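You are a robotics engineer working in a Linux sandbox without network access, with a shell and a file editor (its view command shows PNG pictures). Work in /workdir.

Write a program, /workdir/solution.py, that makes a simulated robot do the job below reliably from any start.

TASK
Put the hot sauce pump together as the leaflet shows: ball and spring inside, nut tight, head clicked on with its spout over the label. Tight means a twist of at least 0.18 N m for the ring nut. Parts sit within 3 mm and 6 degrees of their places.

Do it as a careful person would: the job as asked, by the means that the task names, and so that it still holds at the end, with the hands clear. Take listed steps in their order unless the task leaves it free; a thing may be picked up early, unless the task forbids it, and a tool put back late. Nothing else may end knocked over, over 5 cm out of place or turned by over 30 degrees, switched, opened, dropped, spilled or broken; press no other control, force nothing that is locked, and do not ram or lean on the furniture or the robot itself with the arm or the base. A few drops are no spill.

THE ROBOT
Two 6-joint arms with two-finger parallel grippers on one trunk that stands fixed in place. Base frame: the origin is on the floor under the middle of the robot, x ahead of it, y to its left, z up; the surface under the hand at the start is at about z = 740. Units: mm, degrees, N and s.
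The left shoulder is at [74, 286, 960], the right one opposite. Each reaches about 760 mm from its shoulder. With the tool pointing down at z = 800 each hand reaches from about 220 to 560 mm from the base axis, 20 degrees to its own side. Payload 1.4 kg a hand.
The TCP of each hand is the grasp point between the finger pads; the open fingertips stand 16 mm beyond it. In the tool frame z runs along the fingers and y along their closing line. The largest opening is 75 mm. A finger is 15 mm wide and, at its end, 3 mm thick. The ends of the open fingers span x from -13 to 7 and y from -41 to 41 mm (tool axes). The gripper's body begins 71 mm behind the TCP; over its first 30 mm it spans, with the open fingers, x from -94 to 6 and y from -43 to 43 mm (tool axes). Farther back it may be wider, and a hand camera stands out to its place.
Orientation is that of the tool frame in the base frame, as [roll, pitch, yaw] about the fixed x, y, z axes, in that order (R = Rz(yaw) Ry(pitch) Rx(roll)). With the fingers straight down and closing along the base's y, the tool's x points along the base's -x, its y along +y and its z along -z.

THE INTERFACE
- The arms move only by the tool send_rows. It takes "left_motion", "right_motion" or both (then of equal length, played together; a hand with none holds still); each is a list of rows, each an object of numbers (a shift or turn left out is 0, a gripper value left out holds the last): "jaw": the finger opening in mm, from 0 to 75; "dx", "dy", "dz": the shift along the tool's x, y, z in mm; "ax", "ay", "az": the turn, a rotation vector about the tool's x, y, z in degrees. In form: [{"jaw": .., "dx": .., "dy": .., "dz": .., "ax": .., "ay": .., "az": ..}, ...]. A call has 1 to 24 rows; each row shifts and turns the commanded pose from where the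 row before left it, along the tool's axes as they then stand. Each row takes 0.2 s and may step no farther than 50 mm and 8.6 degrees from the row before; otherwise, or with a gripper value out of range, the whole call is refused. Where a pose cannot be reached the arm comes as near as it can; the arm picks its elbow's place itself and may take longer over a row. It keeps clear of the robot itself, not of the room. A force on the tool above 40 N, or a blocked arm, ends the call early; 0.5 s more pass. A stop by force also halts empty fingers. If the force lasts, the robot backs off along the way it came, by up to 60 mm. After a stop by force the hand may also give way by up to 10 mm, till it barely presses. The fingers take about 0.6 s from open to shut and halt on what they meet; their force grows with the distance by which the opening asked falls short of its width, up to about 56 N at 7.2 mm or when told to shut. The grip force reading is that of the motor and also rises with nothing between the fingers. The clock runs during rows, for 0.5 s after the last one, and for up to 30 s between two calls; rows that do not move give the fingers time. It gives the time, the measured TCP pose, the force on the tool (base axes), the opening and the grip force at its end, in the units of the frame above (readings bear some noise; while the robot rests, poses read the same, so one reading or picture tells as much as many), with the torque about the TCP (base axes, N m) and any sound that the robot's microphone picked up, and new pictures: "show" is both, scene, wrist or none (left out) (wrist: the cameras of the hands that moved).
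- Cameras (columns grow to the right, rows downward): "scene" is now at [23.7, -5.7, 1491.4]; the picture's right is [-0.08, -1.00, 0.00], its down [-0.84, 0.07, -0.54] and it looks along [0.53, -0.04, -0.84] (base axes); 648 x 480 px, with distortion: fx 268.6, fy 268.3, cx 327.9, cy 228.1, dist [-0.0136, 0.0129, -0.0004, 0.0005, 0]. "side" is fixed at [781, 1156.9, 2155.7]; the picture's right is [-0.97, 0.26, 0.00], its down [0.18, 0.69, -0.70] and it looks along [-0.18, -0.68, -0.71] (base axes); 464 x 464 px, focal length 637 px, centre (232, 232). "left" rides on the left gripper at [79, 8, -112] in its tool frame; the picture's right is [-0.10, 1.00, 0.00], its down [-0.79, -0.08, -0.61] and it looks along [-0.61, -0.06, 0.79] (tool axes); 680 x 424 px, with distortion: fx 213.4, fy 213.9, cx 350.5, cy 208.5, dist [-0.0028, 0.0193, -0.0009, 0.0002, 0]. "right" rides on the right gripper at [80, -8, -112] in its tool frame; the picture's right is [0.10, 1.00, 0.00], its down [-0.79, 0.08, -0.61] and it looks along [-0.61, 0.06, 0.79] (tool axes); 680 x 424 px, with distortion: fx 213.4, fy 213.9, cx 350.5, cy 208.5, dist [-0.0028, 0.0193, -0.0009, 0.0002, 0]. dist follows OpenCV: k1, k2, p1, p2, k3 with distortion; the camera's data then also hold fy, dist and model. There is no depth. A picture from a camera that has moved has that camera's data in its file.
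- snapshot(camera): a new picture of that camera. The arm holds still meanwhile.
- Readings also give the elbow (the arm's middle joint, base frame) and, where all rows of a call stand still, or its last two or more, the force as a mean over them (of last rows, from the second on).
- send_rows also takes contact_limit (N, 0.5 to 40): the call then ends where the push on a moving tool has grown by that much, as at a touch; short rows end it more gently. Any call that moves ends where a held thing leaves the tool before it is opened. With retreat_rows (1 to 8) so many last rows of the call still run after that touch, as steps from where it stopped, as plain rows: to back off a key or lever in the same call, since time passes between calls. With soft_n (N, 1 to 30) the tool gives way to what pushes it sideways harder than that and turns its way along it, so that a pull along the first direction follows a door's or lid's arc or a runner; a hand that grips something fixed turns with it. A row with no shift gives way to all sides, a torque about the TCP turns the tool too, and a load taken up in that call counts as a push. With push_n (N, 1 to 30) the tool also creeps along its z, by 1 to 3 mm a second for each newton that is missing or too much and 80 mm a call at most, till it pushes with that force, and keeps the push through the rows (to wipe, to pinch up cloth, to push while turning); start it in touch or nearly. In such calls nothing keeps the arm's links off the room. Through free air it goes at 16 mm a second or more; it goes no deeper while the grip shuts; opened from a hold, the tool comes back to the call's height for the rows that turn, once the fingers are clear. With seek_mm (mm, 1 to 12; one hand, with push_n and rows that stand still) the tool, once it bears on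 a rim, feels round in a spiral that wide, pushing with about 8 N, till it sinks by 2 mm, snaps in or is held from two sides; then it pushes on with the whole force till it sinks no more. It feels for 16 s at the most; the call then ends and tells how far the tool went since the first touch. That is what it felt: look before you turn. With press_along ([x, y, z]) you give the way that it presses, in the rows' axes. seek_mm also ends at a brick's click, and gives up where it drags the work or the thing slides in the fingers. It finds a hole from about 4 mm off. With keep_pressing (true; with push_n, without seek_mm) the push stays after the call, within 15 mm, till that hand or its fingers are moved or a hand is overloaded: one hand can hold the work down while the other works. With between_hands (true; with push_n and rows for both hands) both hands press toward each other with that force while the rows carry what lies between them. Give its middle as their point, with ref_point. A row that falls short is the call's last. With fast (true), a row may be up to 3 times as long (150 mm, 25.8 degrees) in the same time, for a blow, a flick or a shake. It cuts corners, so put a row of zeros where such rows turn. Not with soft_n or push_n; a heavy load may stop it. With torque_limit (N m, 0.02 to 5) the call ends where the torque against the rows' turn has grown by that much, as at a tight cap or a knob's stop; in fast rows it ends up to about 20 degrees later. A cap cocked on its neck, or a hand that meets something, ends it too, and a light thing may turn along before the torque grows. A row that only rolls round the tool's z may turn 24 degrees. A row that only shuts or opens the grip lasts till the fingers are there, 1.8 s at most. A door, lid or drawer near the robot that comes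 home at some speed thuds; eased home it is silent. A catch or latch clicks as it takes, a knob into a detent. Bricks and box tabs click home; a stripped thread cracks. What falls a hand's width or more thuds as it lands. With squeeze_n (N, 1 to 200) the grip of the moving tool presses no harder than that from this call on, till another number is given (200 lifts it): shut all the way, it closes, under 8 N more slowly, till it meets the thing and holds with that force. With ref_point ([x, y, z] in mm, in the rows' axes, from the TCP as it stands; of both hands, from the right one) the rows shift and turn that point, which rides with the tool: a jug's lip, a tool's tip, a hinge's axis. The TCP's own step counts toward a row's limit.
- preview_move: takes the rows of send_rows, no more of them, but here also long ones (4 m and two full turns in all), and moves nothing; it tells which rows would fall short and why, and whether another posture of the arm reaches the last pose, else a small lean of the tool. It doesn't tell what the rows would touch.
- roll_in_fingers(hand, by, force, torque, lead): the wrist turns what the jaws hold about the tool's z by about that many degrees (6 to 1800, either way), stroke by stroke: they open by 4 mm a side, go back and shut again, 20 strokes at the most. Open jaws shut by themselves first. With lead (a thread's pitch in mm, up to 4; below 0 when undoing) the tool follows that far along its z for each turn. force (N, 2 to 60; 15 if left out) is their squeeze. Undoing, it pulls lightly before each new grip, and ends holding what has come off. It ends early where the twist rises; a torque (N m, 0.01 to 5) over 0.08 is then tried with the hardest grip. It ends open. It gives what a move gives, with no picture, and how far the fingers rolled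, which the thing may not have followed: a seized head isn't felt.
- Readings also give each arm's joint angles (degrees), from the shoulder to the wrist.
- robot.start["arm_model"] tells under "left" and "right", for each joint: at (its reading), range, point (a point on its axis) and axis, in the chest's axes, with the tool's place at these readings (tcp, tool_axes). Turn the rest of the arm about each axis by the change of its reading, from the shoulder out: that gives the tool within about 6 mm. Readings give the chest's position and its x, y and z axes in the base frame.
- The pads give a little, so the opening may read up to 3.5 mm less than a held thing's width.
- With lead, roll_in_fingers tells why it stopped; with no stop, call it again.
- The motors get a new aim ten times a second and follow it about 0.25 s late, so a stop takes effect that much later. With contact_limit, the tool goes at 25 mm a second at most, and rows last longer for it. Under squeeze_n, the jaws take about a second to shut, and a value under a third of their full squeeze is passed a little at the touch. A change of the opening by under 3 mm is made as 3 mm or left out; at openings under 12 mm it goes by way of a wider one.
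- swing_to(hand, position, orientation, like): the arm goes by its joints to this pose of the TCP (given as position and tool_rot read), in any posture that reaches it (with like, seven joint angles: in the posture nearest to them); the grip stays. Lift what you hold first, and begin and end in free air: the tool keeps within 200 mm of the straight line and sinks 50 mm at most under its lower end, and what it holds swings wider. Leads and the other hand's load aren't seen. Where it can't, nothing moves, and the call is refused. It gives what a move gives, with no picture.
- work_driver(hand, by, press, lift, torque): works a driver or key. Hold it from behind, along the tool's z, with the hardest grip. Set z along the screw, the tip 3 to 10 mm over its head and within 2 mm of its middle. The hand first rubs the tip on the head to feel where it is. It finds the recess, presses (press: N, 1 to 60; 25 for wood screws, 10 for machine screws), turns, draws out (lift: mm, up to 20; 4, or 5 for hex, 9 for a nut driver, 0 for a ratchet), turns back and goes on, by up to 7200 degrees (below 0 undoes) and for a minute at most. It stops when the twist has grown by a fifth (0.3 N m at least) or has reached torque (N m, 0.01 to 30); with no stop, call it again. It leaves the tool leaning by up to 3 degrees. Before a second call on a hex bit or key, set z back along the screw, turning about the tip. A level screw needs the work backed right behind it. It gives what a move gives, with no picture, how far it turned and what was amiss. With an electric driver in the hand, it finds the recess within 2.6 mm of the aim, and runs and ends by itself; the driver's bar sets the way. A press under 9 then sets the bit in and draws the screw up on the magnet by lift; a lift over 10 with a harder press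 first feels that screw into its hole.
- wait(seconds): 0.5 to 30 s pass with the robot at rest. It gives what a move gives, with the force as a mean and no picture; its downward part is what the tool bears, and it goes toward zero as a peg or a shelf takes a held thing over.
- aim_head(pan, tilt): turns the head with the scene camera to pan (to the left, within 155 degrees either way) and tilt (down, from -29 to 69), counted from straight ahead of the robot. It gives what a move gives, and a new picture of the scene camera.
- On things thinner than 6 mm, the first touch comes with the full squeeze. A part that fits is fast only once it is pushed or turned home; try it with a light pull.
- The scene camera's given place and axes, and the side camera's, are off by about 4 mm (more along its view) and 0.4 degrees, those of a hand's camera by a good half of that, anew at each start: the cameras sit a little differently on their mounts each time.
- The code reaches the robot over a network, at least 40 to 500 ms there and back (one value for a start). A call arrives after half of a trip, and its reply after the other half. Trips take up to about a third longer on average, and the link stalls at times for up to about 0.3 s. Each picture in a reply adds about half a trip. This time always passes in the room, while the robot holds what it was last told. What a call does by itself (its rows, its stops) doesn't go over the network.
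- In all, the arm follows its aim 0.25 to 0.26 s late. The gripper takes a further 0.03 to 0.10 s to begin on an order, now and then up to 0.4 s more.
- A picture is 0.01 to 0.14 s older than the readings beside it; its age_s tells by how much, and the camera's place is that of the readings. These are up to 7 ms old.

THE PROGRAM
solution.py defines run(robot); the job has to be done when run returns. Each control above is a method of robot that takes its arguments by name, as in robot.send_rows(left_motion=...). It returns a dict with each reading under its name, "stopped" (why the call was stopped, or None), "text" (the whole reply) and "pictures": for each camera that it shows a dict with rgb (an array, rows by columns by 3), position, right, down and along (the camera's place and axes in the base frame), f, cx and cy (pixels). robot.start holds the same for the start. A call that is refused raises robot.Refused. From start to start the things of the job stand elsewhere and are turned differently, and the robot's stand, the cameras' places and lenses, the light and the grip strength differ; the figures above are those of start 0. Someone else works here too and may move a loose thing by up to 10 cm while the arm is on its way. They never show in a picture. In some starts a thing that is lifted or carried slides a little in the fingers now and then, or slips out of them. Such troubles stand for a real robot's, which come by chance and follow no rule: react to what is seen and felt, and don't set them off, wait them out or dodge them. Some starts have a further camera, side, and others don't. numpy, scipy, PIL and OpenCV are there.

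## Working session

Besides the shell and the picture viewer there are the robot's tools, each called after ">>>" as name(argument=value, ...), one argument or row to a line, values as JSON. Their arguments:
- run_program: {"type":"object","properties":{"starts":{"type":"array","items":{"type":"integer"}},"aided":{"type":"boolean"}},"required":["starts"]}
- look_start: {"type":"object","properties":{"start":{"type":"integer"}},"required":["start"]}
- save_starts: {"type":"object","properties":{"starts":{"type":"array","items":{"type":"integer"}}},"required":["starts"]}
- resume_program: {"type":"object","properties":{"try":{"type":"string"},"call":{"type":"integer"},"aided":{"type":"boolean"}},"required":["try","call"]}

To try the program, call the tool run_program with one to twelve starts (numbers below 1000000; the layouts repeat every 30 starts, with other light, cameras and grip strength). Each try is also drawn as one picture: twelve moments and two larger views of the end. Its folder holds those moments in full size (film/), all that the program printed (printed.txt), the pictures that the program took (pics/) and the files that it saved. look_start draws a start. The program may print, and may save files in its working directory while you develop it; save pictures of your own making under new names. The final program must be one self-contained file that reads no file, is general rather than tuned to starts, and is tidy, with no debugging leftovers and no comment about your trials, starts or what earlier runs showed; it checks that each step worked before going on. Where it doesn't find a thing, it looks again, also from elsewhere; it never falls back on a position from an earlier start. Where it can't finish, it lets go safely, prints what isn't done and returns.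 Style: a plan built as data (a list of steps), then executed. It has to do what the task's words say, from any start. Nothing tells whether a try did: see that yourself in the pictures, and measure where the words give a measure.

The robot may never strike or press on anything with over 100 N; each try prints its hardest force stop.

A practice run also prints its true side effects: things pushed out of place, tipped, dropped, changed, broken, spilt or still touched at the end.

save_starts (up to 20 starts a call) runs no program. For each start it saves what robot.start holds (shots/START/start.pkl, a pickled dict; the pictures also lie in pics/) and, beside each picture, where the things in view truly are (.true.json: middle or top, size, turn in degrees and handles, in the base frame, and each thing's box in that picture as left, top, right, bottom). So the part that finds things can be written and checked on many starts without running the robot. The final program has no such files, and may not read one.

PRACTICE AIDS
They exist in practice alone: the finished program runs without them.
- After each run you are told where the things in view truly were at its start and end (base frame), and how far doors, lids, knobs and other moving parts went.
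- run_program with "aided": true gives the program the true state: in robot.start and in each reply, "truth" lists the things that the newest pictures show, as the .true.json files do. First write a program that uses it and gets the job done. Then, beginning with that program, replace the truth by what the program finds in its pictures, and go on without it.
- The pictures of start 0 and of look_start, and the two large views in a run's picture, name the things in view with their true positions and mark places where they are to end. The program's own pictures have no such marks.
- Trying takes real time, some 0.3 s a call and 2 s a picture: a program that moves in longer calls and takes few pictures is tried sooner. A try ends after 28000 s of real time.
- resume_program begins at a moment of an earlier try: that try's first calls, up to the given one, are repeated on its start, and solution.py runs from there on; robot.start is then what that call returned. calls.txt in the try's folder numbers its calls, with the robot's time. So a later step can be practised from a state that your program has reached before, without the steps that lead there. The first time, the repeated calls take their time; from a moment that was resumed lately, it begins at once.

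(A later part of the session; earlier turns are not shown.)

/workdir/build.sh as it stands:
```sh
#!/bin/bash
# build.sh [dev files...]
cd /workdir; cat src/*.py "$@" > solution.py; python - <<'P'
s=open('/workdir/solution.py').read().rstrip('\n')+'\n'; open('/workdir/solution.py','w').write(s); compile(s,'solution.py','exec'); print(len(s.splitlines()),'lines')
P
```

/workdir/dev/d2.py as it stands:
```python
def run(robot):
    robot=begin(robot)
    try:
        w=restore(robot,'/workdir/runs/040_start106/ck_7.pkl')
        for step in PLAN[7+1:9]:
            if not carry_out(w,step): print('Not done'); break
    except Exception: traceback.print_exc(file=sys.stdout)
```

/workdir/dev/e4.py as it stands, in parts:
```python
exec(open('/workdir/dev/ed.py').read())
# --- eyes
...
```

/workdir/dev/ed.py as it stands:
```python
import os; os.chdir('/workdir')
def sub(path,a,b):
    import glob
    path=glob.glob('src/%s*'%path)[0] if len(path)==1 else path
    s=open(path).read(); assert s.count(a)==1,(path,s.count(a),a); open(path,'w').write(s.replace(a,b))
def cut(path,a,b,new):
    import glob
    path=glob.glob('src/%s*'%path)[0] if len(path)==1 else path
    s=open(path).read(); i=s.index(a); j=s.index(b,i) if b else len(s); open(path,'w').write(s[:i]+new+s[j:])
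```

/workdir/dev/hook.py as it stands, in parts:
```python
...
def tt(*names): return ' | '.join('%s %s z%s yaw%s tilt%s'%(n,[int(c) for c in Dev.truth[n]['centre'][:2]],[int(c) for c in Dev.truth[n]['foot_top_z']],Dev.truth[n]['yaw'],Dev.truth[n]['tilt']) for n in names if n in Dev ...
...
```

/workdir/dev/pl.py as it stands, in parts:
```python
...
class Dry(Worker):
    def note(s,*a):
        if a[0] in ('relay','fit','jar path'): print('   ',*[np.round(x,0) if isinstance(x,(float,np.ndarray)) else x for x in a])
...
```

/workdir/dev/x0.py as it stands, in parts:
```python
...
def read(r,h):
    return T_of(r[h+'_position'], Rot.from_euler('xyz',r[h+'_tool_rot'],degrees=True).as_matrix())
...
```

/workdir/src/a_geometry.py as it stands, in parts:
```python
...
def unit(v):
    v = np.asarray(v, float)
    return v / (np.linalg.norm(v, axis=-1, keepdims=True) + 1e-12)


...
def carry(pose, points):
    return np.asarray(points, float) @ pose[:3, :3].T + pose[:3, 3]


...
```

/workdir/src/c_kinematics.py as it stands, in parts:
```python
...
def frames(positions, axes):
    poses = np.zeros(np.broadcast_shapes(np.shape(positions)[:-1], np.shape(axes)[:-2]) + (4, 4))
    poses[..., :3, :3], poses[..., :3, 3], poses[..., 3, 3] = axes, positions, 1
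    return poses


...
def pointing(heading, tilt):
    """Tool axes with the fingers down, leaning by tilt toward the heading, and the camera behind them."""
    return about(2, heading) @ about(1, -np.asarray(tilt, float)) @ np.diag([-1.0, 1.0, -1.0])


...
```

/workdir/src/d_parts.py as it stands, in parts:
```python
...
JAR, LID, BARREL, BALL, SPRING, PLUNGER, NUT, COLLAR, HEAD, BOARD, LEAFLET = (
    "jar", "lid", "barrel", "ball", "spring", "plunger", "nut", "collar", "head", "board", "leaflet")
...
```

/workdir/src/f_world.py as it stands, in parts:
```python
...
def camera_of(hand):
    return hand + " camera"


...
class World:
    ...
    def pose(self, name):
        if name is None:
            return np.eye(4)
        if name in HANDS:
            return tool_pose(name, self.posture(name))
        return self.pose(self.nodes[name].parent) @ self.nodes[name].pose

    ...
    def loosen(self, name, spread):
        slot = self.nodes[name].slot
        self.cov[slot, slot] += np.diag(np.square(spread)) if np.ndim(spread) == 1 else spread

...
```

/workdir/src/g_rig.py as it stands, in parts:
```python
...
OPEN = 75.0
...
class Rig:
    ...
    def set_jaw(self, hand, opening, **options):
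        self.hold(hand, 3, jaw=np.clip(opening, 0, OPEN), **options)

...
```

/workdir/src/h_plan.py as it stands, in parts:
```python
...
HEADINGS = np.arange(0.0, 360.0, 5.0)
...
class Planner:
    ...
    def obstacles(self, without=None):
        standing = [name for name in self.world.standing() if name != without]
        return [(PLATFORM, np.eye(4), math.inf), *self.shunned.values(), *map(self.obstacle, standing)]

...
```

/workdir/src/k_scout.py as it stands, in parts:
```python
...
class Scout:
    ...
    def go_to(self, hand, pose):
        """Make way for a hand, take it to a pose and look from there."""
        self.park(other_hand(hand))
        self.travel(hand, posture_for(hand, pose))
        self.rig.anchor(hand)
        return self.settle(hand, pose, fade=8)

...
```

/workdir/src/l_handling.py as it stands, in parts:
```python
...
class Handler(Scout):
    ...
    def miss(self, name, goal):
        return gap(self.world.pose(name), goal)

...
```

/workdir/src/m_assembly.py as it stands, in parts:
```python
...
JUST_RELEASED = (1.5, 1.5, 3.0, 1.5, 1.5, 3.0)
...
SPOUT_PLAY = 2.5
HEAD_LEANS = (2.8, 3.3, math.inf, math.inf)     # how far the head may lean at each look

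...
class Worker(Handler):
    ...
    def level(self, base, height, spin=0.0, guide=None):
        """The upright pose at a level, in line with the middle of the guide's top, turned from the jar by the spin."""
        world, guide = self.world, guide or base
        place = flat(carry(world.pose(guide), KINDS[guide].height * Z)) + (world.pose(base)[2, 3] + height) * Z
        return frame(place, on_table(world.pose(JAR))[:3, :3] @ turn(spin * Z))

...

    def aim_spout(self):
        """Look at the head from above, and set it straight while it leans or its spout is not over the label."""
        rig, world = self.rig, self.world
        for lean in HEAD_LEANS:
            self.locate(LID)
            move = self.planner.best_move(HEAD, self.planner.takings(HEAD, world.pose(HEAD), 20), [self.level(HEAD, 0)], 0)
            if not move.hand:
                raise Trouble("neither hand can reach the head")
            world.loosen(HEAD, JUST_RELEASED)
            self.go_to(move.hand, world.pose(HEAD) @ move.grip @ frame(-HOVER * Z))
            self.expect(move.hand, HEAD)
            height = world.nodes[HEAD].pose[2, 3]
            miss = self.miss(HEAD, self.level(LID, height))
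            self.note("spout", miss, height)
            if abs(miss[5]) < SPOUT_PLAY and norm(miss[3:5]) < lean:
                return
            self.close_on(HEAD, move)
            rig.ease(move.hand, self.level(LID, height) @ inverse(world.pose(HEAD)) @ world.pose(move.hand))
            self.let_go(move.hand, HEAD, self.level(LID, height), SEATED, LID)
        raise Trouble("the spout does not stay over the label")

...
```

```bash
cd /workdir && for s in 133 138 135 125; do echo "### $s"; grep -A22 "===== turn the spout" runs/044_start$s/out.txt | grep -E "spout|TRUTH|grip" | cut -c1-200; done; grep -h "TRUTH head" runs/04[034]*/out.txt | cut -c1-70; grep -B12 -A25 "plunger does not sit" runs/044_start125/out.txt | cut -c1-220 | head -70
```

```text
### 133
===== turn the spout over the label
  [419 1361s] spout [ 1.29 -0.17 -0.01 -2.17 -0.47  0.71] 66.42004976646346
  TRUTH head [349, -59] z[911, 946] yaw100.0 tilt3 | jar [307, -66] z[740, 853] yaw100.0 tilt0 | plunger [308, -67] z[845, 926] yaw-6.0 tilt0 cpu 0
  TRUTH lid [308, -66] z[845, 875] yaw100.0 tilt0
### 138
===== turn the spout over the label
  [425 1307s] spout [ 0.38  0.12 -0.   -1.67 -0.84 -0.13] 66.78785738047385
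  TRUTH head [267, -62] z[907, 942] yaw-91.0 tilt3 | jar [310, -63] z[740, 853] yaw-90.0 tilt0 | plunger [310, -63] z[845, 926] yaw-90.0 tilt0 cpu 0
  TRUTH lid [310, -63] z[845, 875] yaw90.0 tilt0
### 135
===== turn the spout over the label
  [344 1110s] spout [ 2.28 -0.45 -0.01 -0.12 -0.09  0.37] 66.30452089130303
  TRUTH head [265, 79] z[909, 942] yaw-126.0 tilt2 | jar [301, 53] z[740, 853] yaw-126.0 tilt0 | plunger [300, 54] z[845, 926] yaw-44.0 tilt0 cpu 0
  TRUTH lid [300, 54] z[845, 875] yaw-126.0 tilt0
### 125
===== turn the spout over the label
  [391 1284s] spout [ 0.84 -0.31 -0.    0.94  1.01 -0.83] 66.68084213682741
  TRUTH head [273, -35] z[910, 941] yaw-118.0 tilt1 | jar [311, -55] z[740, 853] yaw-118.0 tilt0 | plunger [311, -55] z[845, 926] yaw77.0 tilt0 cpu 0
  TRUTH lid [310, -55] z[845, 875] yaw-118.0 tilt0
  TRUTH head [340, 25] z[915, 947] yaw100.0 tilt1 | jar [314, 47] z[74
  TRUTH head [340, 25] z[915, 947] yaw100.0 tilt1 | jar [314, 47] z[74
  TRUTH head [266, -35] z[911, 943] yaw-93.0 tilt1 | jar [309, -38] z[
  TRUTH head [266, -35] z[911, 943] yaw-93.0 tilt1 | jar [309, -38] z[
  TRUTH head [368, 68] z[912, 942] yaw44.0 tilt1 | jar [338, 99] z[740
  TRUTH head [368, 68] z[912, 942] yaw44.0 tilt1 | jar [338, 99] z[740
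  TRUTH head [312, 15] z[909, 942] yaw-16.0 tilt2 | jar [325, 56] z[74
  TRUTH head [312, 15] z[909, 942] yaw-16.0 tilt2 | jar [325, 56] z[74
  TRUTH head [371, -23] z[894, 972] yaw143.0 tilt24 | jar [326, -62] z
  TRUTH head [258, -54] z[912, 943] yaw-98.0 tilt1 | jar [300, -60] z[
  TRUTH head [257, -53] z[912, 942] yaw-99.0 tilt1 | jar [300, -60] z[
  TRUTH head [304, -116] z[911, 941] yaw5.0 tilt1 | jar [300, -74] z[7
  TRUTH head [304, -116] z[911, 941] yaw5.0 tilt1 | jar [300, -74] z[7
  TRUTH head [276, 39] z[910, 942] yaw-113.0 tilt1 | jar [316, 23] z[7
  TRUTH head [276, 39] z[910, 942] yaw-113.0 tilt1 | jar [316, 23] z[7
  TRUTH head [322, 0] z[910, 941] yaw-16.0 tilt1 | jar [335, 40] z[740
  TRUTH head [322, 0] z[910, 941] yaw-16.0 tilt1 | jar [335, 40] z[740
  TRUTH head [276, 72] z[908, 942] yaw-128.0 tilt2 | jar [310, 47] z[7
  TRUTH head [276, 72] z[908, 942] yaw-128.0 tilt2 | jar [310, 47] z[7
  TRUTH head [353, -83] z[909, 942] yaw49.0 tilt2 | jar [321, -56] z[7
  TRUTH head [353, -83] z[909, 942] yaw49.0 tilt2 | jar [321, -56] z[7
  TRUTH head [273, -35] z[910, 941] yaw-118.0 tilt1 | jar [311, -55] z
  TRUTH head [273, -35] z[910, 941] yaw-118.0 tilt1 | jar [311, -55] z
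  TRUTH head [260, -9] z[912, 941] yaw-91.0 tilt0 | jar [303, -10] z[7
  TRUTH head [260, -9] z[912, 941] yaw-91.0 tilt0 | jar [303, -10] z[7
  TRUTH head [349, -59] z[911, 946] yaw100.0 tilt3 | jar [307, -66] z[
  TRUTH head [349, -59] z[911, 946] yaw100.0 tilt3 | jar [307, -66] z[
  TRUTH head [265, 79] z[909, 942] yaw-126.0 tilt2 | jar [301, 53] z[7
  TRUTH head [265, 79] z[909, 942] yaw-126.0 tilt2 | jar [301, 53] z[7
  TRUTH head [267, -62] z[907, 942] yaw-91.0 tilt3 | jar [310, -63] z[
  TRUTH head [267, -62] z[907, 942] yaw-91.0 tilt3 | jar [310, -63] z[
  TRUTH head [439, 128] z[911, 941] yaw96.0 tilt0 | jar [397, 123] z[7
  TRUTH head [439, 128] z[911, 941] yaw96.0 tilt0 | jar [397, 123] z[7
    pic 80 r lid 0.66 barrel 0.97 plunger 0.65
  [165 546s] brought 129 [-0.65 -2.02 -3.   -0.44  0.6  -0.29]
    pic 81 r lid 0.65 barrel 0.91 plunger 0.79
  [166 551s] brought 109 [-0.08  0.54  0.37  0.06  0.33 -0.19]
    pic 82 r lid 0.63 board 0.87 barrel 0.86 plunger 0.76
  [167 555s] brought 96 [-0.25 -0.45 -0.33 -0.24 -0.04  0.11]
    pic 83 r lid 0.65 barrel 0.94
  [168 559s] brought 84 [-0.57 -0.76 -2.34 -0.27  0.35  0.04]
    pic 84 r lid 0.63 barrel 0.94
  [169 564s] brought 72 [-0.14 -0.35 -0.75 -0.24  0.12  0.04]
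    pic 85 r lid 0.65 barrel 0.94 plunger 0.69
  [172 570s] confirm plunger True 0.6879827778406735 [ -3.35   0.85 -11.06   1.02   1.51  -0.29]
  !! TROUBLE the plunger does not sit right @ confirm < fit < carry_out < carry_out < run
put the plunger into the barrel: the plunger does not sit right
  recover; truth: lid [308, -55] z[845, 875] yaw-116.0 tilt0 | jar [308, -55] z[740, 853] yaw-116.0 tilt0 | nut [484, -471] z[740, 761] yaw172.0 tilt0 | head [540, 152] z[740, 769] yaw-35.0 tilt0 | collar [523, 303] z[74
    pic 86 r lid 0.81 barrel 0.97 plunger 0.94
  [176 578s] fit plunger right 15.407394566524504 10.0
      shifted plunger 0.53->0.61 [-0.4   9.63  0.35  0.3   0.16 -0.32]
    pic 87 r lid 0.66 board 0.57 barrel 0.82 plunger 0.53
    pic 88 r lid 0.68 board 0.61 barrel 0.80 plunger 0.52
      shifted plunger 0.48->0.62 [14.02  0.11  1.99 -0.13  0.99 -0.55]
    pic 89 r lid 0.73 board 0.62 barrel 0.76 plunger 0.62
  [182 597s] pick miss [-0.44 13.87 -0.83]
    pic 90 r lid 0.68 board 0.63 barrel 0.64 plunger 0.33
  [183 602s] pick miss [-0.23 -0.27  1.44]
  [185 606s] grip 12.8 37.6
      shifted plunger 0.32->0.67 [ -1.48  11.87  -1.92 -13.46  -0.25  -2.98]
    pic 91 r lid 0.73 barrel 0.74 plunger 0.67
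   after pick plunger [298, -44] z[905, 986] yaw81.0 tilt1
    pic 92 r lid 0.75 barrel 0.83 plunger 0.74
    pic 93 r lid 0.62 barrel 0.89 plunger 0.70
  [190 622s] brought 129 [-0.89 -0.65 -3.55 -0.37  0.37  0.09]
    pic 94 r lid 0.63 barrel 0.86 plunger 0.58
  [191 627s] brought 109 [ 0.78  0.35 -0.33  0.07 -0.1  -0.08]
    pic 95 r lid 0.63 barrel 0.82 plunger 0.55
  [192 632s] brought 109 [ 1.02 -0.22 -0.33  0.09 -0.15 -0.14]
    pic 96 r lid 0.62 barrel 0.77 plunger 0.50
  [193 636s] brought 109 [-0.48 -1.27 -0.62 -0.12  0.09  0.03]
    pic 97 r lid 0.63 barrel 0.80 plunger 0.55
```

```bash
cd /workdir && for d in runs/0[234]*; do n=$(grep -c "s\] spout" $d/out.txt 2>/dev/null); if [ "${n:-0}" -ge 1 ]; then echo "## $d"; grep -E "s\] spout" $d/out.txt | cut -c1-90; grep "TRUTH head" $d/out.txt | tail -2| cut -c1-60 | uniq; fi; done | paste -sd' ' | sed 's/## /\n/g' | sed -E 's/\[[0-9]+ [0-9]+s\] spout//g; s/([0-9]\.[0-9])[0-9]+/\1/g; s/  +/ /g; s/runs.//' | cut -c1-330
```

```text
025_start4 [-0.0 0.0 0. 0.0 0.1 -0.6 ] [-0.2 -1.0 66.4] TRUTH head [389, -124] z[912, 943] yaw90.0 tilt1 | jar [34 
026_start31 [-0.0 0.0 0. 0.0 0.0 0.8] [-0.3 -0.5 66.3] TRUTH head [352, 40] z[911, 945] yaw79.0 tilt2 | jar [310, 
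026_start40 [ 0.0 -0.0 0. -0.1 -0.1 2.2] [-0.5 -2.0 66.5 ] TRUTH head [305, -18] z[909, 942] yaw-168.0 tilt2 | jar [3 
026_start42 [ 0.0 -0.0 0. -0.0 -0.0 -1.2] [-0.6 0.4 66.1] TRUTH head [270, -52] z[912, 943] yaw-101.0 tilt1 | jar [3 
027_start41 [-0.3 0.0 0. 0.0 0.7 -0.5] [ 1.4 0.4 65.0] TRUTH head [328, -100] z[911, 941] yaw19.0 tilt0 | jar [31 
027_start46 [ 0.8 -0.3 0. -0.6 -1.7 2.5 ] [-0.7 -0.2 67.5] TRUTH head [274, 72] z[910, 942] yaw-130.0 tilt2 | jar [30 
027_start62 [-0.8 0.4 0. 0.8 1.6 0.7] [-0.6 0.9 67.4] TRUTH head [424, 195] z[912, 941] yaw32.0 tilt0 | jar [402 
027_start67 [-2.1 -2.1 0. -4.5 3.8 -9.3] [-2.4 0.3 69.9] [-1.5 -0.5 0. -1.0 3.0 0.4] [-3.3 1.0 67.8] TRUTH head [322, 76] z[905, 944] yaw175.0 tilt5 | jar [319 TRUTH head [316, 75] z[911, 942] yaw-175.0 tilt2 | jar [31 
029_start38 [-0.3 -0.6 0. -1.2 0.6 0.9] [-0.0 0.1 66.5] TRUTH head [259, -63] z[910, 942] yaw-92.0 tilt1 | jar [30 
029_start44 [ 0.6 -2.0 0. -3.9 -1.2 -1.2] [-0.4 -1.7 66.5] TRUTH head [267, -63] z[906, 943] yaw-95.0 tilt4 | jar [31 
029_start50 [-0.1 -0.3 0. -0.6 0.2 -0.4] [ 0.2 0.7 67.8] TRUTH head [353, 2] z[912, 941] yaw43.0 tilt0 | jar [324, 
029_start54 [ 0.2 -0.3 0. -0.7 -0.4 -0.6 ] [ 0.4 -0.1 66.9] TRUTH head [302, 19] z[910, 942] yaw-19.0 tilt2 | jar [316 
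029_start69 [-1.0 -1.2 0. -2.5 2.0 -1.3] [-0.6 -1.7 65.9] TRUTH head [267, -28] z[911, 945] yaw-102.0 tilt3 | jar [3 
029_start89 [-0.0 0.4 0. 0.9 0.0 0.4] [ 1.0 -0.1 66.8] TRUTH head [304, 29] z[910, 942] yaw5.0 tilt1 | jar [300, 
030_start44 [-1.2 0.8 0.0 -4.2 -1.0 -1.1] 66.3 [-1. 1.1 0.0 -3.1 -0.4 -0.2] 66.5 
031_start77 [ 2.5 -0.5 0.0 0.5 0.5 0.2] 66.6 TRUTH head [291, -1] z[911, 941] yaw-5.0 tilt1 | jar [295, 
031_start79 [ 0.0 0.4 -0. -1.5 0.6 -0.3] 66.4 TRUTH head [266, -33] z[911, 941] yaw-95.0 tilt1 | jar [30 
031_start81 [ 1.3 -0.4 -0. 0.9 -0.2 -0.5] 66.3 TRUTH head [307, 21] z[908, 942] yaw-2.0 tilt2 | jar [309, 
031_start83 [ 2.2 -0.6 0. -0.8 0.3 -1.1] 66.3 TRUTH head [263, 53] z[909, 942] yaw-114.0 tilt1 | jar [30 
031_start86 [ 0.9 -0.4 -0.0 -0.1 0.8 0.8] 67.5 TRUTH head [371, 36] z[912, 941] yaw73.0 tilt0 | jar [331, 
034_start82 [ 0.1 0.0 -0. -1.9 0.5 -0.9] 65.3 TRUTH head [305, -111] z[910, 942] yaw8.0 tilt1 | jar [300 
035_start82 [ 1.0 0.3 0. -1.6 0.8 -0.4] 65.7 TRUTH head [306, -110] z[910, 942] yaw9.0 tilt2 | jar [300 
037_start83 [ 2.2 -0.0 -0.0 -0.2 1.0 0.5 ] 66.4 TRUTH head [277, 40] z[911, 941] yaw-111.0 tilt1 | jar [31 
039_start77 [ 2.4 -0.8 0.0 0.9 -0.1 0.4] 66.2 TRUTH head [290, 0] z[911, 941] yaw-6.0 tilt0 | jar [295, 
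040_start106 [-1.2 2.2 -0.1 -0.4 2.0 -1.9 ] 68.6 TRUTH head [340, 25] z[915, 947] yaw100.0 tilt1 | jar [314 
040_start109 [ 0.2 0.0 -0. -1.8 0.4 1.1] 67.3 TRUTH head [266, -35] z[911, 943] yaw-93.0 tilt1 | jar [30 
040_start110 [ 0.2 0.5 -0. -0.2 -0.3 -0.7] 68.0 TRUTH head [368, 68] z[912, 942] yaw44.0 tilt1 | jar [338, 
040_start111 [ 0.3 0.1 0. -0.3 -0.4 -0.6] 66.8 TRUTH head [312, 15] z[909, 942] yaw-16.0 tilt2 | jar [325 
040_start118 [ 0.1 -0.3 0. -2.3 3.2 1.0] 66.2 [-0.2 0.3 0. -0.9 1.6 -0.7] 66.1 TRUTH head [258, -54] z[912, 943] yaw-98.0 tilt1 | jar [30 TRUTH head [257, -53] z[912, 942] yaw-99.0 tilt1 | jar [30 
043_start112 [ 1.0 0.0 -0. -1.0 1.0 -0.8 ] 66.2 TRUTH head [304, -116] z[911, 941] yaw5.0 tilt1 | jar [300 
043_start113 [ 2.2 -0.4 0. -0.1 0.4 -1.2] 66.6 TRUTH head [276, 39] z[910, 942] yaw-113.0 tilt1 | jar [31 
043_start114 [ 0.1 0.1 -0. 0.0 -0.1 0.1] 65.8 TRUTH head [322, 0] z[910, 941] yaw-16.0 tilt1 | jar [335, 
043_start136 [ 1.2 -1.2 -0.0 0.4 -1.6 0.1] 65.4 TRUTH head [276, 72] z[908, 942] yaw-128.0 tilt2 | jar [31 
043_start147 [-0.0 0.6 -0. -0.3 2.0 -0.1] 67.2 TRUTH head [353, -83] z[909, 942] yaw49.0 tilt2 | jar [321 
044_start125 [ 0.8 -0.3 -0. 0.9 1.0 -0.8] 66.6 TRUTH head [273, -35] z[910, 941] yaw-118.0 tilt1 | jar [3 
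044_start126 [-0.3 -0.0 0. -0.7 0.8 0.4] 65.4 TRUTH head [260, -9] z[912, 941] yaw-91.0 tilt0 | jar [303 
044_start133 [ 1.2 -0.1 -0.0 -2.1 -0.4 0.7] 66.4 TRUTH head [349, -59] z[911, 946] yaw100.0 tilt3 | jar [30 
044_start135 [ 2.2 -0.4 -0.0 -0.1 -0.0 0.3] 66.3 TRUTH head [265, 79] z[909, 942] yaw-126.0 tilt2 | jar [30 
044_start138 [ 0.3 0.1 -0. -1.6 -0.8 -0.1] 66.7 TRUTH head [267, -62] z[907, 942] yaw-91.0 tilt3 | jar [31 
044_start145 [-0.2 0. 0. -0.3 1.3 -0.7] 66.8 TRUTH head [439, 128] z[911, 941] yaw96.0 tilt0 | jar [397
```

```bash
cd /workdir && cat src/a_geometry.py src/d_parts.py src/g_rig.py src/i_eyes.py; cat dev/res.sh
```

```text
import copy
import itertools
import math
from dataclasses import dataclass, replace
from functools import cached_property

import cv2
import numpy as np
from scipy import ndimage
from scipy.spatial.transform import Rotation

# --------------------------------------------------------------------------- geometry (mm, degrees)

X, Y, Z = np.eye(3)
TABLE = 740.0


def norm(v):
    return float(np.linalg.norm(v))


def unit(v):
    v = np.asarray(v, float)
    return v / (np.linalg.norm(v, axis=-1, keepdims=True) + 1e-12)


def turn(vector):
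    """Rotation matrix of a rotation vector."""
    return cv2.Rodrigues(np.radians(np.asarray(vector, float)))[0]


def turn_of(matrix):
    """Rotation vector of a rotation matrix."""
    return Rotation.from_matrix(matrix[:3, :3]).as_rotvec(degrees=True)


def frame(position=(0, 0, 0), axes=np.eye(3)):
    pose = np.eye(4)
    pose[:3, :3], pose[:3, 3] = axes, position
    return pose


def inverse(pose):
    return frame(-pose[:3, :3].T @ pose[:3, 3], pose[:3, :3].T)


def carry(pose, points):
    return np.asarray(points, float) @ pose[:3, :3].T + pose[:3, 3]


def moved(pose, shift):
    return frame(pose[:3, 3] + shift, pose[:3, :3])


def nudged(pose, step):
    """The pose shifted by step[:3] and turned about its own origin by step[3:], in the outer axes."""
    return frame(pose[:3, 3] + step[:3], turn(step[3:]) @ pose[:3, :3])


def gap(pose, origin):
    """The step that nudges origin to pose."""
    return np.r_[pose[:3, 3] - origin[:3, 3], turn_of(pose[:3, :3] @ origin[:3, :3].T)]


def swing_onto(a, b):
    """The shortest rotation that takes direction a to direction b."""
    axis = np.cross(a, b)
    if norm(axis) < 1e-9:
        axis = np.cross(a, X if abs(unit(a)[0]) < 0.9 else Y)
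    return turn(unit(axis) * angle_between(a, b))


def angle_between(a, b):
    return math.degrees(math.atan2(norm(np.cross(a, b)), np.dot(a, b)))


def bearing(v):
    return math.degrees(math.atan2(v[1], v[0]))


def toward(degrees):
    return np.array([math.cos(math.radians(degrees)), math.sin(math.radians(degrees)), 0.0])


def wrap(degrees, period=360.0):
    return (degrees + period / 2) % period - period / 2


def flat(v):
    return np.array([v[0], v[1], 0.0])


# --------------------------------------------------------------------------- the things of the job
# Each thing's frame has its origin at the middle of its foot and z up along its axis.


@dataclass
class Pinch:
    height: float               # where on the thing's axis the pads take it
    width: float
    depth: float                # how far behind the fingertips that point lies
    floor: float = 1.0          # the fingertips stay above this height
    squeeze: float = 30.0
    out: float = 0.0            # how far along the spout that point lies instead
    endwise: bool = False       # the pads take it by its ends
    bulges: tuple = ()          # the heights of wider sections, on which the fingers must not close
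    gape: float = 1.0           # the share of the usual room that the open fingers leave round it

    def point(self):
        return self.height * Z - self.out * Y


@dataclass
class Stance:
    """A way to put a thing on a level surface."""
    levels: tuple               # the heights at which it is looked for then, the lowest first
    pinches: tuple = ()
    tilt: float = 0.0           # about its x
    height: float = 0.0         # of its foot's middle
    topples: bool = False       # let go in this stance, it falls upright
    handicap: float = 0.0       # the score that its fits lose by faint inner edges


@dataclass
class Kind:
    shape: Shape
    height: float
    radius: float
    cue: str                    # what makes it stand out from the table
    stances: list               # upright first, then each one a regrip farther from that
    symmetry: float = 0.0       # the turn about z that maps it onto itself; 0: any
    plate: float = 0.0          # the height of a flat top on which other things may stand

    @property
    def pinch(self):
        return next(iter(self.stances[0].pinches), None)


def tube(start, end, radius):
    start, end = np.array(start, float), np.array(end, float)
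    return Round(radius, 0, norm(end - start), rims="", at=frame(start, swing_onto(Z, end - start)))


def socket(x, y, radius, top):
    return Round(radius, 14, top, radius - 3, rims="high", at=frame((x, y, 0)))


JAR, LID, BARREL, BALL, SPRING, PLUNGER, NUT, COLLAR, HEAD, BOARD, LEAFLET = (
    "jar", "lid", "barrel", "ball", "spring", "plunger", "nut", "collar", "head", "board", "leaflet")
KINDS = {
    LID: Kind(Shape([Block(56, 76, 8, 12, creases=False), Round(21, 12, 30, 17.1)], DARK), 30, 94, "dark",
              [Stance((11,), [Pinch(22, 42, 7, floor=13.5, squeeze=200)])], symmetry=180, plate=12),
    BOARD: Kind(Shape([Block(80, 65, 0, 14), socket(-45, 35.5, 15, 44), socket(45, 35.5, 17, 26),
                       socket(-45, -35.5, 16.5, 26)], BLUE), 44, 103, "blue", [Stance((13,))], symmetry=360, plate=14),
    JAR: Kind(Shape([Pot(55, 75, 0, 113)], BRIGHT), 113, 93, "texture",
              [Stance((112,), [Pinch(102, 4, 8, squeeze=200)])], symmetry=180),
    LEAFLET: Kind(Shape([Block(210, 25, 0, 306, at=frame(axes=turn(-30 * X)) @ frame(25 * Y)),
                         Block(225, 120, 0, 5, at=frame(115 * Y))]), 265, 290, "white", [Stance((8,))], symmetry=360),
    NUT: Kind(Shape([Round(25.2, 0, 20.5, 21.5, mouths="low"), Round(22, 17, 20.5, 8.05, "", "high")], DARK), 21, 25, "dark",
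              [Stance((18,), [Pinch(11, 50, 7, floor=2, squeeze=45)]),
               Stance((25,), [Pinch(10, 50, 7, floor=2, squeeze=45), Pinch(10.2, 20.5, -4, endwise=True)], 90, 25.2),
               Stance((18,), [Pinch(8, 50, 7, floor=-9, squeeze=45)], 180, 20.5, handicap=0.09)]),
    HEAD: Kind(Shape([Turned(((0, 0), (16.05, 0), (16, 13), (18.85, 20.2), (18.8, 26.4), (12, 28.3), (0, 29))),
                      Round(10, 0, 10, 7.3, "", "low"), tube((0, -19, 19), (0, -86, 19), 5.9),
                      tube((0, -98.25, 12), (0, -98.25, 0), 5.9)], RED), 29, 105, "red",
               [Stance((21,), [Pinch(22, 38, 10, squeeze=200)]),
                Stance((), (), -55, 14, topples=True),
                Stance((9,), [Pinch(13, 11.8, 7, floor=-9, squeeze=45, out=95), Pinch(6, 32, 6, floor=-9)], 177, 29)],
               symmetry=360),
    COLLAR: Kind(Shape([Round(12, 0, 14, 8.3)], RED), 14, 12, "red",
                 [Stance((9,), [Pinch(7, 24, 5.5, floor=0)]),
                  Stance((10,), [Pinch(7, 24, 5, floor=0), Pinch(7, 14, 4, endwise=True)], 90, 12)]),
    BARREL: Kind(Shape([Turned(((0, -2.5), (9.2, -2.5), (11.8, 2), (11.8, 21.5), (16.4, 28), (16.4, 30))),
                        Round(16.4, 30, 101.5, 14.3, rims=""), Round(19.8, 101.5, 104, 14.3)]), 104, 20, "pale",
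                 [Stance((10, 102.5, 102.5), [Pinch(102.7, 39.6, 8, squeeze=40)]),
                  Stance((13,), [Pinch(height, 32.4, 8, bulges=(103,)) for height in (58, 76, 38)], 87.3, 14.9)]),
    PLUNGER: Kind(Shape([Round(13.2, 0, 15.4), Round(6.85, 15.4, 81, rims="high")]), 81, 13, "pale",
                  [Stance((10, 45, 76), [Pinch(66, 13.8, 10, squeeze=40)]),
                   Stance((11,), [Pinch(height, 13.8, 5, squeeze=40, bulges=(2, 15)) for height in (48, 68, 30)],
                          94.5, 13.3)]),
    SPRING: Kind(Shape([Round(11.7, 1.2, 38.9)], WIRY), 40, 11.5, "texture",
                 [Stance((8, 32), [Pinch(31, 23, 9)]),
                  Stance((10,), [Pinch(22, 23, 7), Pinch(33, 23, 7), Pinch(20, 39, 5, squeeze=8, endwise=True)], 90, 11.5)]),
    BALL: Kind(Shape([Sphere(7, frame((0, 0, 7)))], WIRY), 14, 7, "glint",
               [Stance((7,), [Pinch(7, 14, 4.5, floor=-1, squeeze=20)])]),
}
BULKY = (LID, BOARD, JAR, LEAFLET)
RIM = np.array([(x, y, 119) for x in np.linspace(-55, 55, 5) for y in np.linspace(-75, 75, 7) if abs(x) > 50 or abs(y) > 70])
LABEL = np.array([(x, -75, z) for x in np.linspace(-36, 36, 9) for z in (55, 62, 71, 78)], float)


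# --------------------------------------------------------------------------- moving the arms
# Postures are true joint angles; the motors are told them less the joint offsets known so far.
# The joints stick, so moves that must end accurately carry a fading shake that frees them.

STIFFNESS = np.array([1.4, 1.4, 1.4, 0.175, 0.175, 0.175])     # N m a degree
SHAKE = np.array([0.6, 1.5, -1.5, 1.4, 1.1, 2.2])
ROW_NAMES = ("dx", "dy", "dz", "ax", "ay", "az")
ROWS_A_CALL = 24
OPEN = 75.0


class Trouble(Exception):
    """A step did not go as it should."""


def between(a, b, share):
    return nudged(a, share * gap(b, a))


class Rig:
    def __init__(self, robot, world):
        self.robot, self.world = robot, world
        self.reply, self.aim, self.goal, self.trim = None, {}, {}, {hand: np.zeros(6) for hand in HANDS}
        self.sounds = ""
        self.take(robot.start)
        for hand in HANDS:
            self.lose_aim(hand)

    def take(self, reply, shaken=None):
        self.reply = reply
        self.sounds += reply.get("text", "").partition("heard:")[2].partition("\n")[0]
        for hand in HANDS:
            self.world.arm_moved(hand, np.delete(np.array(reply[hand + "_joint angles"], float), 2), hand == shaken)
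        return reply

    def width(self, hand):
        return self.reply[hand + "_width"]

    def target(self, hand):
        """The tool pose that the arm was last sent to."""
        return tool_pose(hand, self.goal[hand])

    def read_pose(self, hand):
        axes = Rotation.from_euler("xyz", self.reply[hand + "_tool_rot"], degrees=True).as_matrix()
        return frame(self.reply[hand + "_position"], axes)

    def lose_aim(self, hand):
        """After a move that the robot ended by itself, carry on from where the arm stands."""
        self.aim[hand] = tool_pose(hand, self.world.joints[hand])
        self.goal[hand] = self.world.posture(hand)

    def motor_angles(self, hand, postures):
        return np.clip(postures - self.world.error[hand][:6] + self.trim[hand], JOINT_LOW + 0.5, JOINT_HIGH - 0.5)

    def play(self, hand, postures, extra=0.0, jaw=None, shaken=False, **options):
        """Send one row for each posture, with extra degrees on top of each."""
        postures = np.array(postures)
        rows = []
        for pose in tool_pose(hand, self.motor_angles(hand, postures) + extra):
            step = inverse(self.aim[hand]) @ pose
            count = math.ceil(max(norm(step[:3, 3]) / 48, norm(turn_of(step)) / 8.3, 0.1))
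            for share in np.arange(count):
                part = inverse(between(np.eye(4), step, share / count)) @ between(np.eye(4), step, (share + 1) / count)
                rows.append(dict(zip(ROW_NAMES, map(float, np.r_[part[:3, 3], turn_of(part)]))))
            self.aim[hand] = pose
        self.goal[hand] = postures[-1]
        if jaw is not None:
            rows[0]["jaw"] = float(jaw)
        show = options.pop("show", "none")
        for first in range(0, len(rows), ROWS_A_CALL):
            last = first + ROWS_A_CALL >= len(rows)
            reply = self.robot.send_rows(**{hand + "_motion": rows[first:first + ROWS_A_CALL]}, **options,
                                         show=show if last else "none")
            self.take(reply, hand if shaken else None)
            if reply["stopped"]:
                self.lose_aim(hand)
                raise Trouble(f"the {hand} arm stopped: {reply['stopped']}")
        return reply

    def hold(self, hand, count=1, **options):
        """Rows that leave the aim where it is."""
        row = {"dz": 0.0} if "jaw" not in options else {"jaw": float(options.pop("jaw"))}
        return self.take(self.robot.send_rows(**{hand + "_motion": [row] * count}, **options))

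    def set_jaw(self, hand, opening, **options):
        self.hold(hand, 3, jaw=np.clip(opening, 0, OPEN), **options)

    def anchor(self, hand):
        """Tell the robot the aim outright, so that later rows start from a known pose."""
        angles = self.motor_angles(hand, self.goal[hand])
        pose = tool_pose(hand, angles)
        try:
            self.take(self.robot.swing_to(
                hand=hand, position=pose[:3, 3].tolist(), like=np.insert(angles, 2, 0.0).tolist(),
                orientation=Rotation.from_matrix(pose[:3, :3]).as_euler("xyz", degrees=True).tolist()))
            self.aim[hand] = pose
        except self.robot.Refused:
            pass

    def line_to(self, hand, pose, pace):
        """Postures along the straight line from the present goal to a tool pose."""
        start = self.target(hand)
        step = gap(pose, start)
        count = math.ceil(max(norm(step[:3]) / pace, norm(step[3:]) / (pace / 4), 0.1))
        postures = posture_for(hand, np.array([nudged(start, step * (i + 1) / count) for i in range(count)]))
        if room_in_joints(postures).min() < -2:
            raise Trouble(f"the {hand} arm cannot reach that far")
        return postures

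    def ease(self, hand, pose, pace=6.0, shake=1.0, fade=14, force=(0, 0, 0), **options):
        """Go straight to a pose, exerting the force, under a shake that then fades out."""
        postures = self.line_to(hand, pose, pace)
        postures = np.r_[postures, np.tile(postures[-1], (fade + 1, 1))]
        left = np.arange(len(postures))[::-1]
        beat = np.where((left[:, None] + np.array([1, 0, 0, 0, 1, 1])) // 2 % 2, 1, -1)
        size = SHAKE + (0, max(0.0, math.sin(math.radians(postures[-1, 1])) - 0.4), 0, 0, 0, 0)
        extra = shake * size * beat * np.minimum(left / fade, 1)[:, None] ** 0.8
        return self.play(hand, postures, extra + self.yielding(hand, postures[-1], force), shaken=True, **options)

    def feel_down(self, hand):
        """Let the robot feel for the hole under what the hand holds."""
        down = -self.world.pose(hand)[2, :3]
        self.hold(hand, 3, push_n=8, seek_mm=5, press_along=down.tolist())
        self.lose_aim(hand)
        self.anchor(hand)

    def learn_sag(self, hand):
        """After an eased move in free air: aim off by part of what the joints still fall short."""
        short = self.goal[hand] - self.world.joints[hand] - self.world.error[hand][:6]
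        step = np.clip(short, -1.5, 1.5) * (0.3 + 0.5 * short ** 2 / (short ** 2 + 0.3))
        self.trim[hand] = np.clip(self.trim[hand] + step, -2.5, 2.5)

    def yielding(self, hand, posture, force):
        """Degrees by which to aim beyond a posture so that the TCP exerts this force."""
        tcp = tool_pose(hand, posture)[:3, 3]
        torques = [joint_sign(hand, i) * axes[:, JOINT_AXIS[i]] @ np.cross(tcp - place, force) / 1000
                   for i, (place, axes) in enumerate(joint_frames(hand, posture))]
        return torques / STIFFNESS


# --------------------------------------------------------------------------- looking

TRACKING_RANGE = 430.0


class Eyes:
    def __init__(self, rig, world):
        self.rig, self.world = rig, world
        self.finger_fits = dict.fromkeys(HANDS, 0)
        self.view, self.scores, self.open_view = None, {}, {}
        self.ignored = {LEAFLET}
        for hand in HANDS:
            picture = rig.reply["pictures"][hand]
            axes = Rotation.from_matrix(np.c_[picture["right"], picture["down"], picture["along"]]).as_matrix()
            seat = inverse(rig.read_pose(hand)) @ frame(picture["position"], axes)
            world.put(camera_of(hand), world.pose(hand) @ seat, CAMERA_SEAT, hand)

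    def develop(self, hand):
        """The hand's picture in the latest reply, with its own gripper left out."""
        world, opening = self.world, self.rig.width(hand)
        view = View(self.rig.reply["pictures"][hand])
        if self.finger_fits[hand] < 4 and opening > 70:
            fit = world.fit(view, hand, hand, finger_outline(opening))
            if fit.score > 0.55:
                world.absorb(hand, hand, fit)
                self.finger_fits[hand] += 1
        view.cover([carry(inverse(world.nodes[camera_of(hand)].pose), hull) for hull in gripper_hulls(opening)])
        if opening > 70:
            self.open_view[hand] = view
        return view

    def study(self, hand, ignore=None):
        """Bring what is known up to date from the latest picture; gives the score of each thing that it should show."""
        world = self.world
        self.view, self.scores = self.develop(hand), {}
        for name in world.known():
            eye = inverse(world.seen_from(name, camera_of(hand))[0])[:3, 3]
            edge_on = name == JAR and eye[2] < KINDS[JAR].height + 20
            if name not in self.ignored and name != ignore and norm(eye) < TRACKING_RANGE and not edge_on:
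                self.track(hand, name)
        return self.scores

    def track(self, hand, name, closely=False):
        """Fit a thing where it is expected; if it is loose and fits badly there, also a little way off.
        A held thing looks the same in every picture, so its fit counts only when asked for or when it has slid."""
        world, parent = self.world, self.world.nodes[name].parent
        fit, news = world.fit(self.view, hand, name), closely or parent != hand
        if fit.edges is None or fit.edges.share < 0.2:
            return
        if (fit.score < 0.68 or fit.surprise > 3.5) and parent not in KINDS:
            strict = world.cov.copy()
            steepness = unit(world.pose(camera_of(hand))[:3, 3] - world.pose(name)[:3, 3])[2]
            world.slacken(name, 1.0 if parent else min(steepness / 0.55, 1.0) ** 2)
            if parent != hand and max(self.scores.values(), default=0) < 0.68:
                world.slacken(hand)
            shifted = world.fit(self.view, hand, name)
            turned = norm(gap(shifted.pose, world.seen_from(name, camera_of(hand))[0])[3:]) if parent == hand else 0.0
            if shifted.score > max(fit.score + (0.08 if fit.surprise < 3.5 else -0.02), np.interp(turned, (3, 12), (0.48, 0.62))):
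                fit, news = shifted, True
            else:
                world.cov = strict
        self.scores[name] = fit.score
        if news and fit.score > GOOD_FIT:
            world.absorb(hand, name, fit)

    def look(self, hand):
        self.rig.hold(hand, show="wrist")
        return self.study(hand)


#!/bin/bash
# res.sh run_dir k : build a resume from checkpoint k; prints the call number
cd /workdir; cat > dev/d2.py <<E
def run(robot):
    robot=begin(robot)
    try:
        w=restore(robot,'/workdir/runs/$1/ck_$2.pkl')
        for step in PLAN[$2+1:${3:-99}]:
            if not carry_out(w,step): print('Not done'); break
    except Exception: traceback.print_exc(file=sys.stdout)
E
./build.sh dev/hook.py dev/hook2.py $EXTRA dev/d2.py; grep "CKPT $2 " runs/$1/out.txt
```

```bash
cd /workdir && python - <<'E'
exec(open('/workdir/dev/ed.py').read())
sub('m',"    def aim_spout(self):\n        \"\"\"Look at the head from above, and set it straight",'''    def look_across_spout(self, hand):
        """Look at the head from beside its spout; a view along the spout hides how that rises or falls."""
        head, camera = self.world.pose(HEAD), self.world.nodes[camera_of(hand)].pose[:3, 3]
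        axes = pointing(HEADINGS[::3, None], (-30, -15, 0, 15, 30)).reshape(-1, 3, 3)
        tools = frames(carry(head, (0, -35, 19)) - 65 * axes[:, :, 2], axes)
        sideways = np.abs(unit(axes @ (camera - 65 * Z)) @ head[:3, 0])
        costs = self.planner.costs(hand, tools, 0, OPEN, self.planner.obstacles()) - 100 * sideways
        if np.isfinite(costs.min()):
            self.go_to(hand, tools[costs.argmin()])

    def aim_spout(self):
        """Look at the head from two sides, and set it straight''')
sub('m',"            world.loosen(HEAD, JUST_RELEASED)\n","            world.loosen(HEAD, JUST_RELEASED)\n            rig.set_jaw(move.hand, OPEN)\n            self.look_across_spout(move.hand)\n            self.note('across', self.miss(HEAD, self.level(LID, 66)))\n")
sub('m',"HEAD_LEANS = (2.8, 3.3, math.inf, math.inf)","HEAD_LEANS = (1.0, 1.0, math.inf, math.inf)")
E
cat > dev/x1.py <<'E'
_co=Handler.close_on
def _c2(self,name,move): print('   before close',tt(HEAD,LID)); return _co(self,name,move)
Handler.close_on=_c2
E
EXTRA=dev/x1.py bash dev/res.sh 044_start133 10
```

```text
2783 lines
CKPT 10 call 413
```

>>> resume_program(
  try="runs/044_start133",
  call=413,
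  aided=true,
)

```text
start 133: the program ran to its end; ended at 1470 s after 52 calls; force stops 0; side effects: none; picture: runs/045_start133/film.png
truly, at the start (base frame, mm): steel sauce jar middle [477.0, -133.0, 796.0], turned 101.0 degrees; pump lid middle [496.0, 37.0, 755.0], turned -76.0 degrees; pump barrel middle [471.0, -561.0, 792.0], turned 103.0 degrees; valve ball middle [539.0, -297.0, 761.0], turned -108.0 degrees; pump spring middle [392.0, -484.0, 760.0], turned 95.0 degrees; pump plunger middle [352.0, -451.0, 780.0], turned -78.0 degrees; portion collar middle [309.0, 55.0, 747.0], turned 175.0 degrees; ring nut middle [311.0, -227.0, 750.0], turned -11.0 degrees; spout head middle [579.0, 241.0, 754.0], turned -87.0 degrees; red tape gun middle [329.0, 759.0, 769.0], turned 10.0 degrees
truly, at the end (base frame, mm): steel sauce jar middle [307.0, -66.0, 796.0], turned 100.0 degrees; pump lid middle [308.0, -66.0, 860.0], turned 100.0 degrees; portion collar middle [307.0, -66.0, 889.0], turned -167.0 degrees; ring nut middle [308.0, -66.0, 871.0], turned -14.0 degrees; spout head middle [349.0, -60.0, 928.0], turned 100.0 degrees; drying board middle [539.0, -333.0, 762.0], turned -87.0 degrees
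```

```bash
cd /workdir && cat runs/045_start133/out.txt | cut -c1-200 | head -70
```

```text
===== turn the spout over the label
    pic 1 r lid 0.61 head 0.89
  [7 1363s] across [ 0.51  0.43  0.63 -0.27 -1.72 -0.29]
    pic 2 r lid 0.69 head 0.78
  [10 1370s] spout [ 1.09 -0.61 -0.01 -0.87 -1.48  0.06] 67.42665092628575
   before close head [349, -59] z[911, 946] yaw100.0 tilt3 | lid [308, -66] z[845, 875] yaw100.0 tilt0
    pic 3 r lid 0.75 head 0.80
    pic 4 r lid 0.76 head 0.80
    pic 5 r lid 0.73 head 0.83
  [16 1385s] pick miss [-1.41  1.28 -2.02]
    pic 6 r lid 0.73 head 0.83
  [17 1389s] pick miss [-0.46  0.2  -1.48]
  [19 1392s] grip 36.5 57.9
    pic 7 r lid 0.69 head 0.78
    pic 8 r lid 0.64 head 0.89
  [27 1411s] across [ 0.35  0.29  0.54 -0.27 -0.97 -0.19]
    pic 9 r lid 0.72 head 0.79
  [30 1417s] spout [ 0.58 -0.2  -0.01 -0.63 -0.79  0.13] 66.92901097831952
   before close head [348, -59] z[911, 945] yaw100.0 tilt2 | lid [308, -66] z[845, 875] yaw100.0 tilt0
    pic 10 r lid 0.70 head 0.79
    pic 11 r lid 0.70 head 0.83
    pic 12 r lid 0.69 head 0.83
  [36 1432s] pick miss [-0.49 -0.32 -2.45]
    pic 13 r lid 0.73 head 0.84
  [37 1437s] pick miss [-0.7  -0.02 -1.32]
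  [39 1440s] grip 36.5 58.1
    pic 14 r lid 0.67 head 0.81
    pic 15 r lid 0.63 head 0.88
  [47 1458s] across [ 0.43  0.05  0.26  0.09 -0.33 -0.79]
    pic 16 r lid 0.71 head 0.81
  [50 1465s] spout [ 0.65 -0.43 -0.01 -0.63 -0.17 -0.51] 66.63391024774651
  TRUTH head [349, -60] z[912, 944] yaw100.0 tilt1 | jar [307, -66] z[740, 853] yaw100.0 tilt0 | plunger [307, -67] z[845, 926] yaw-7.0 tilt0 cpu 3
CKPT 11 call 50
===== take the hands away
  TRUTH lid [308, -66] z[845, 875] yaw100.0 tilt0
     | board [539, -333] z[740, 784] yaw-87.0 tilt0
     | jar [307, -66] z[740, 853] yaw100.0 tilt0
     | nut [308, -66] z[861, 882] yaw-14.0 tilt0
     | head [349, -60] z[912, 944] yaw100.0 tilt1
     | collar [307, -66] z[882, 896] yaw-167.0 tilt0
     | barrel [307, -66] z[774, 878] yaw177.0 tilt0
     | plunger [307, -67] z[845, 926] yaw-7.0 tilt0
     | spring [309, -67] z[805, 845] yaw164.0 tilt0
     | ball [308, -66] z[783, 802] yaw-97.0 tilt162 cpu 0
CKPT 12 call 52
```

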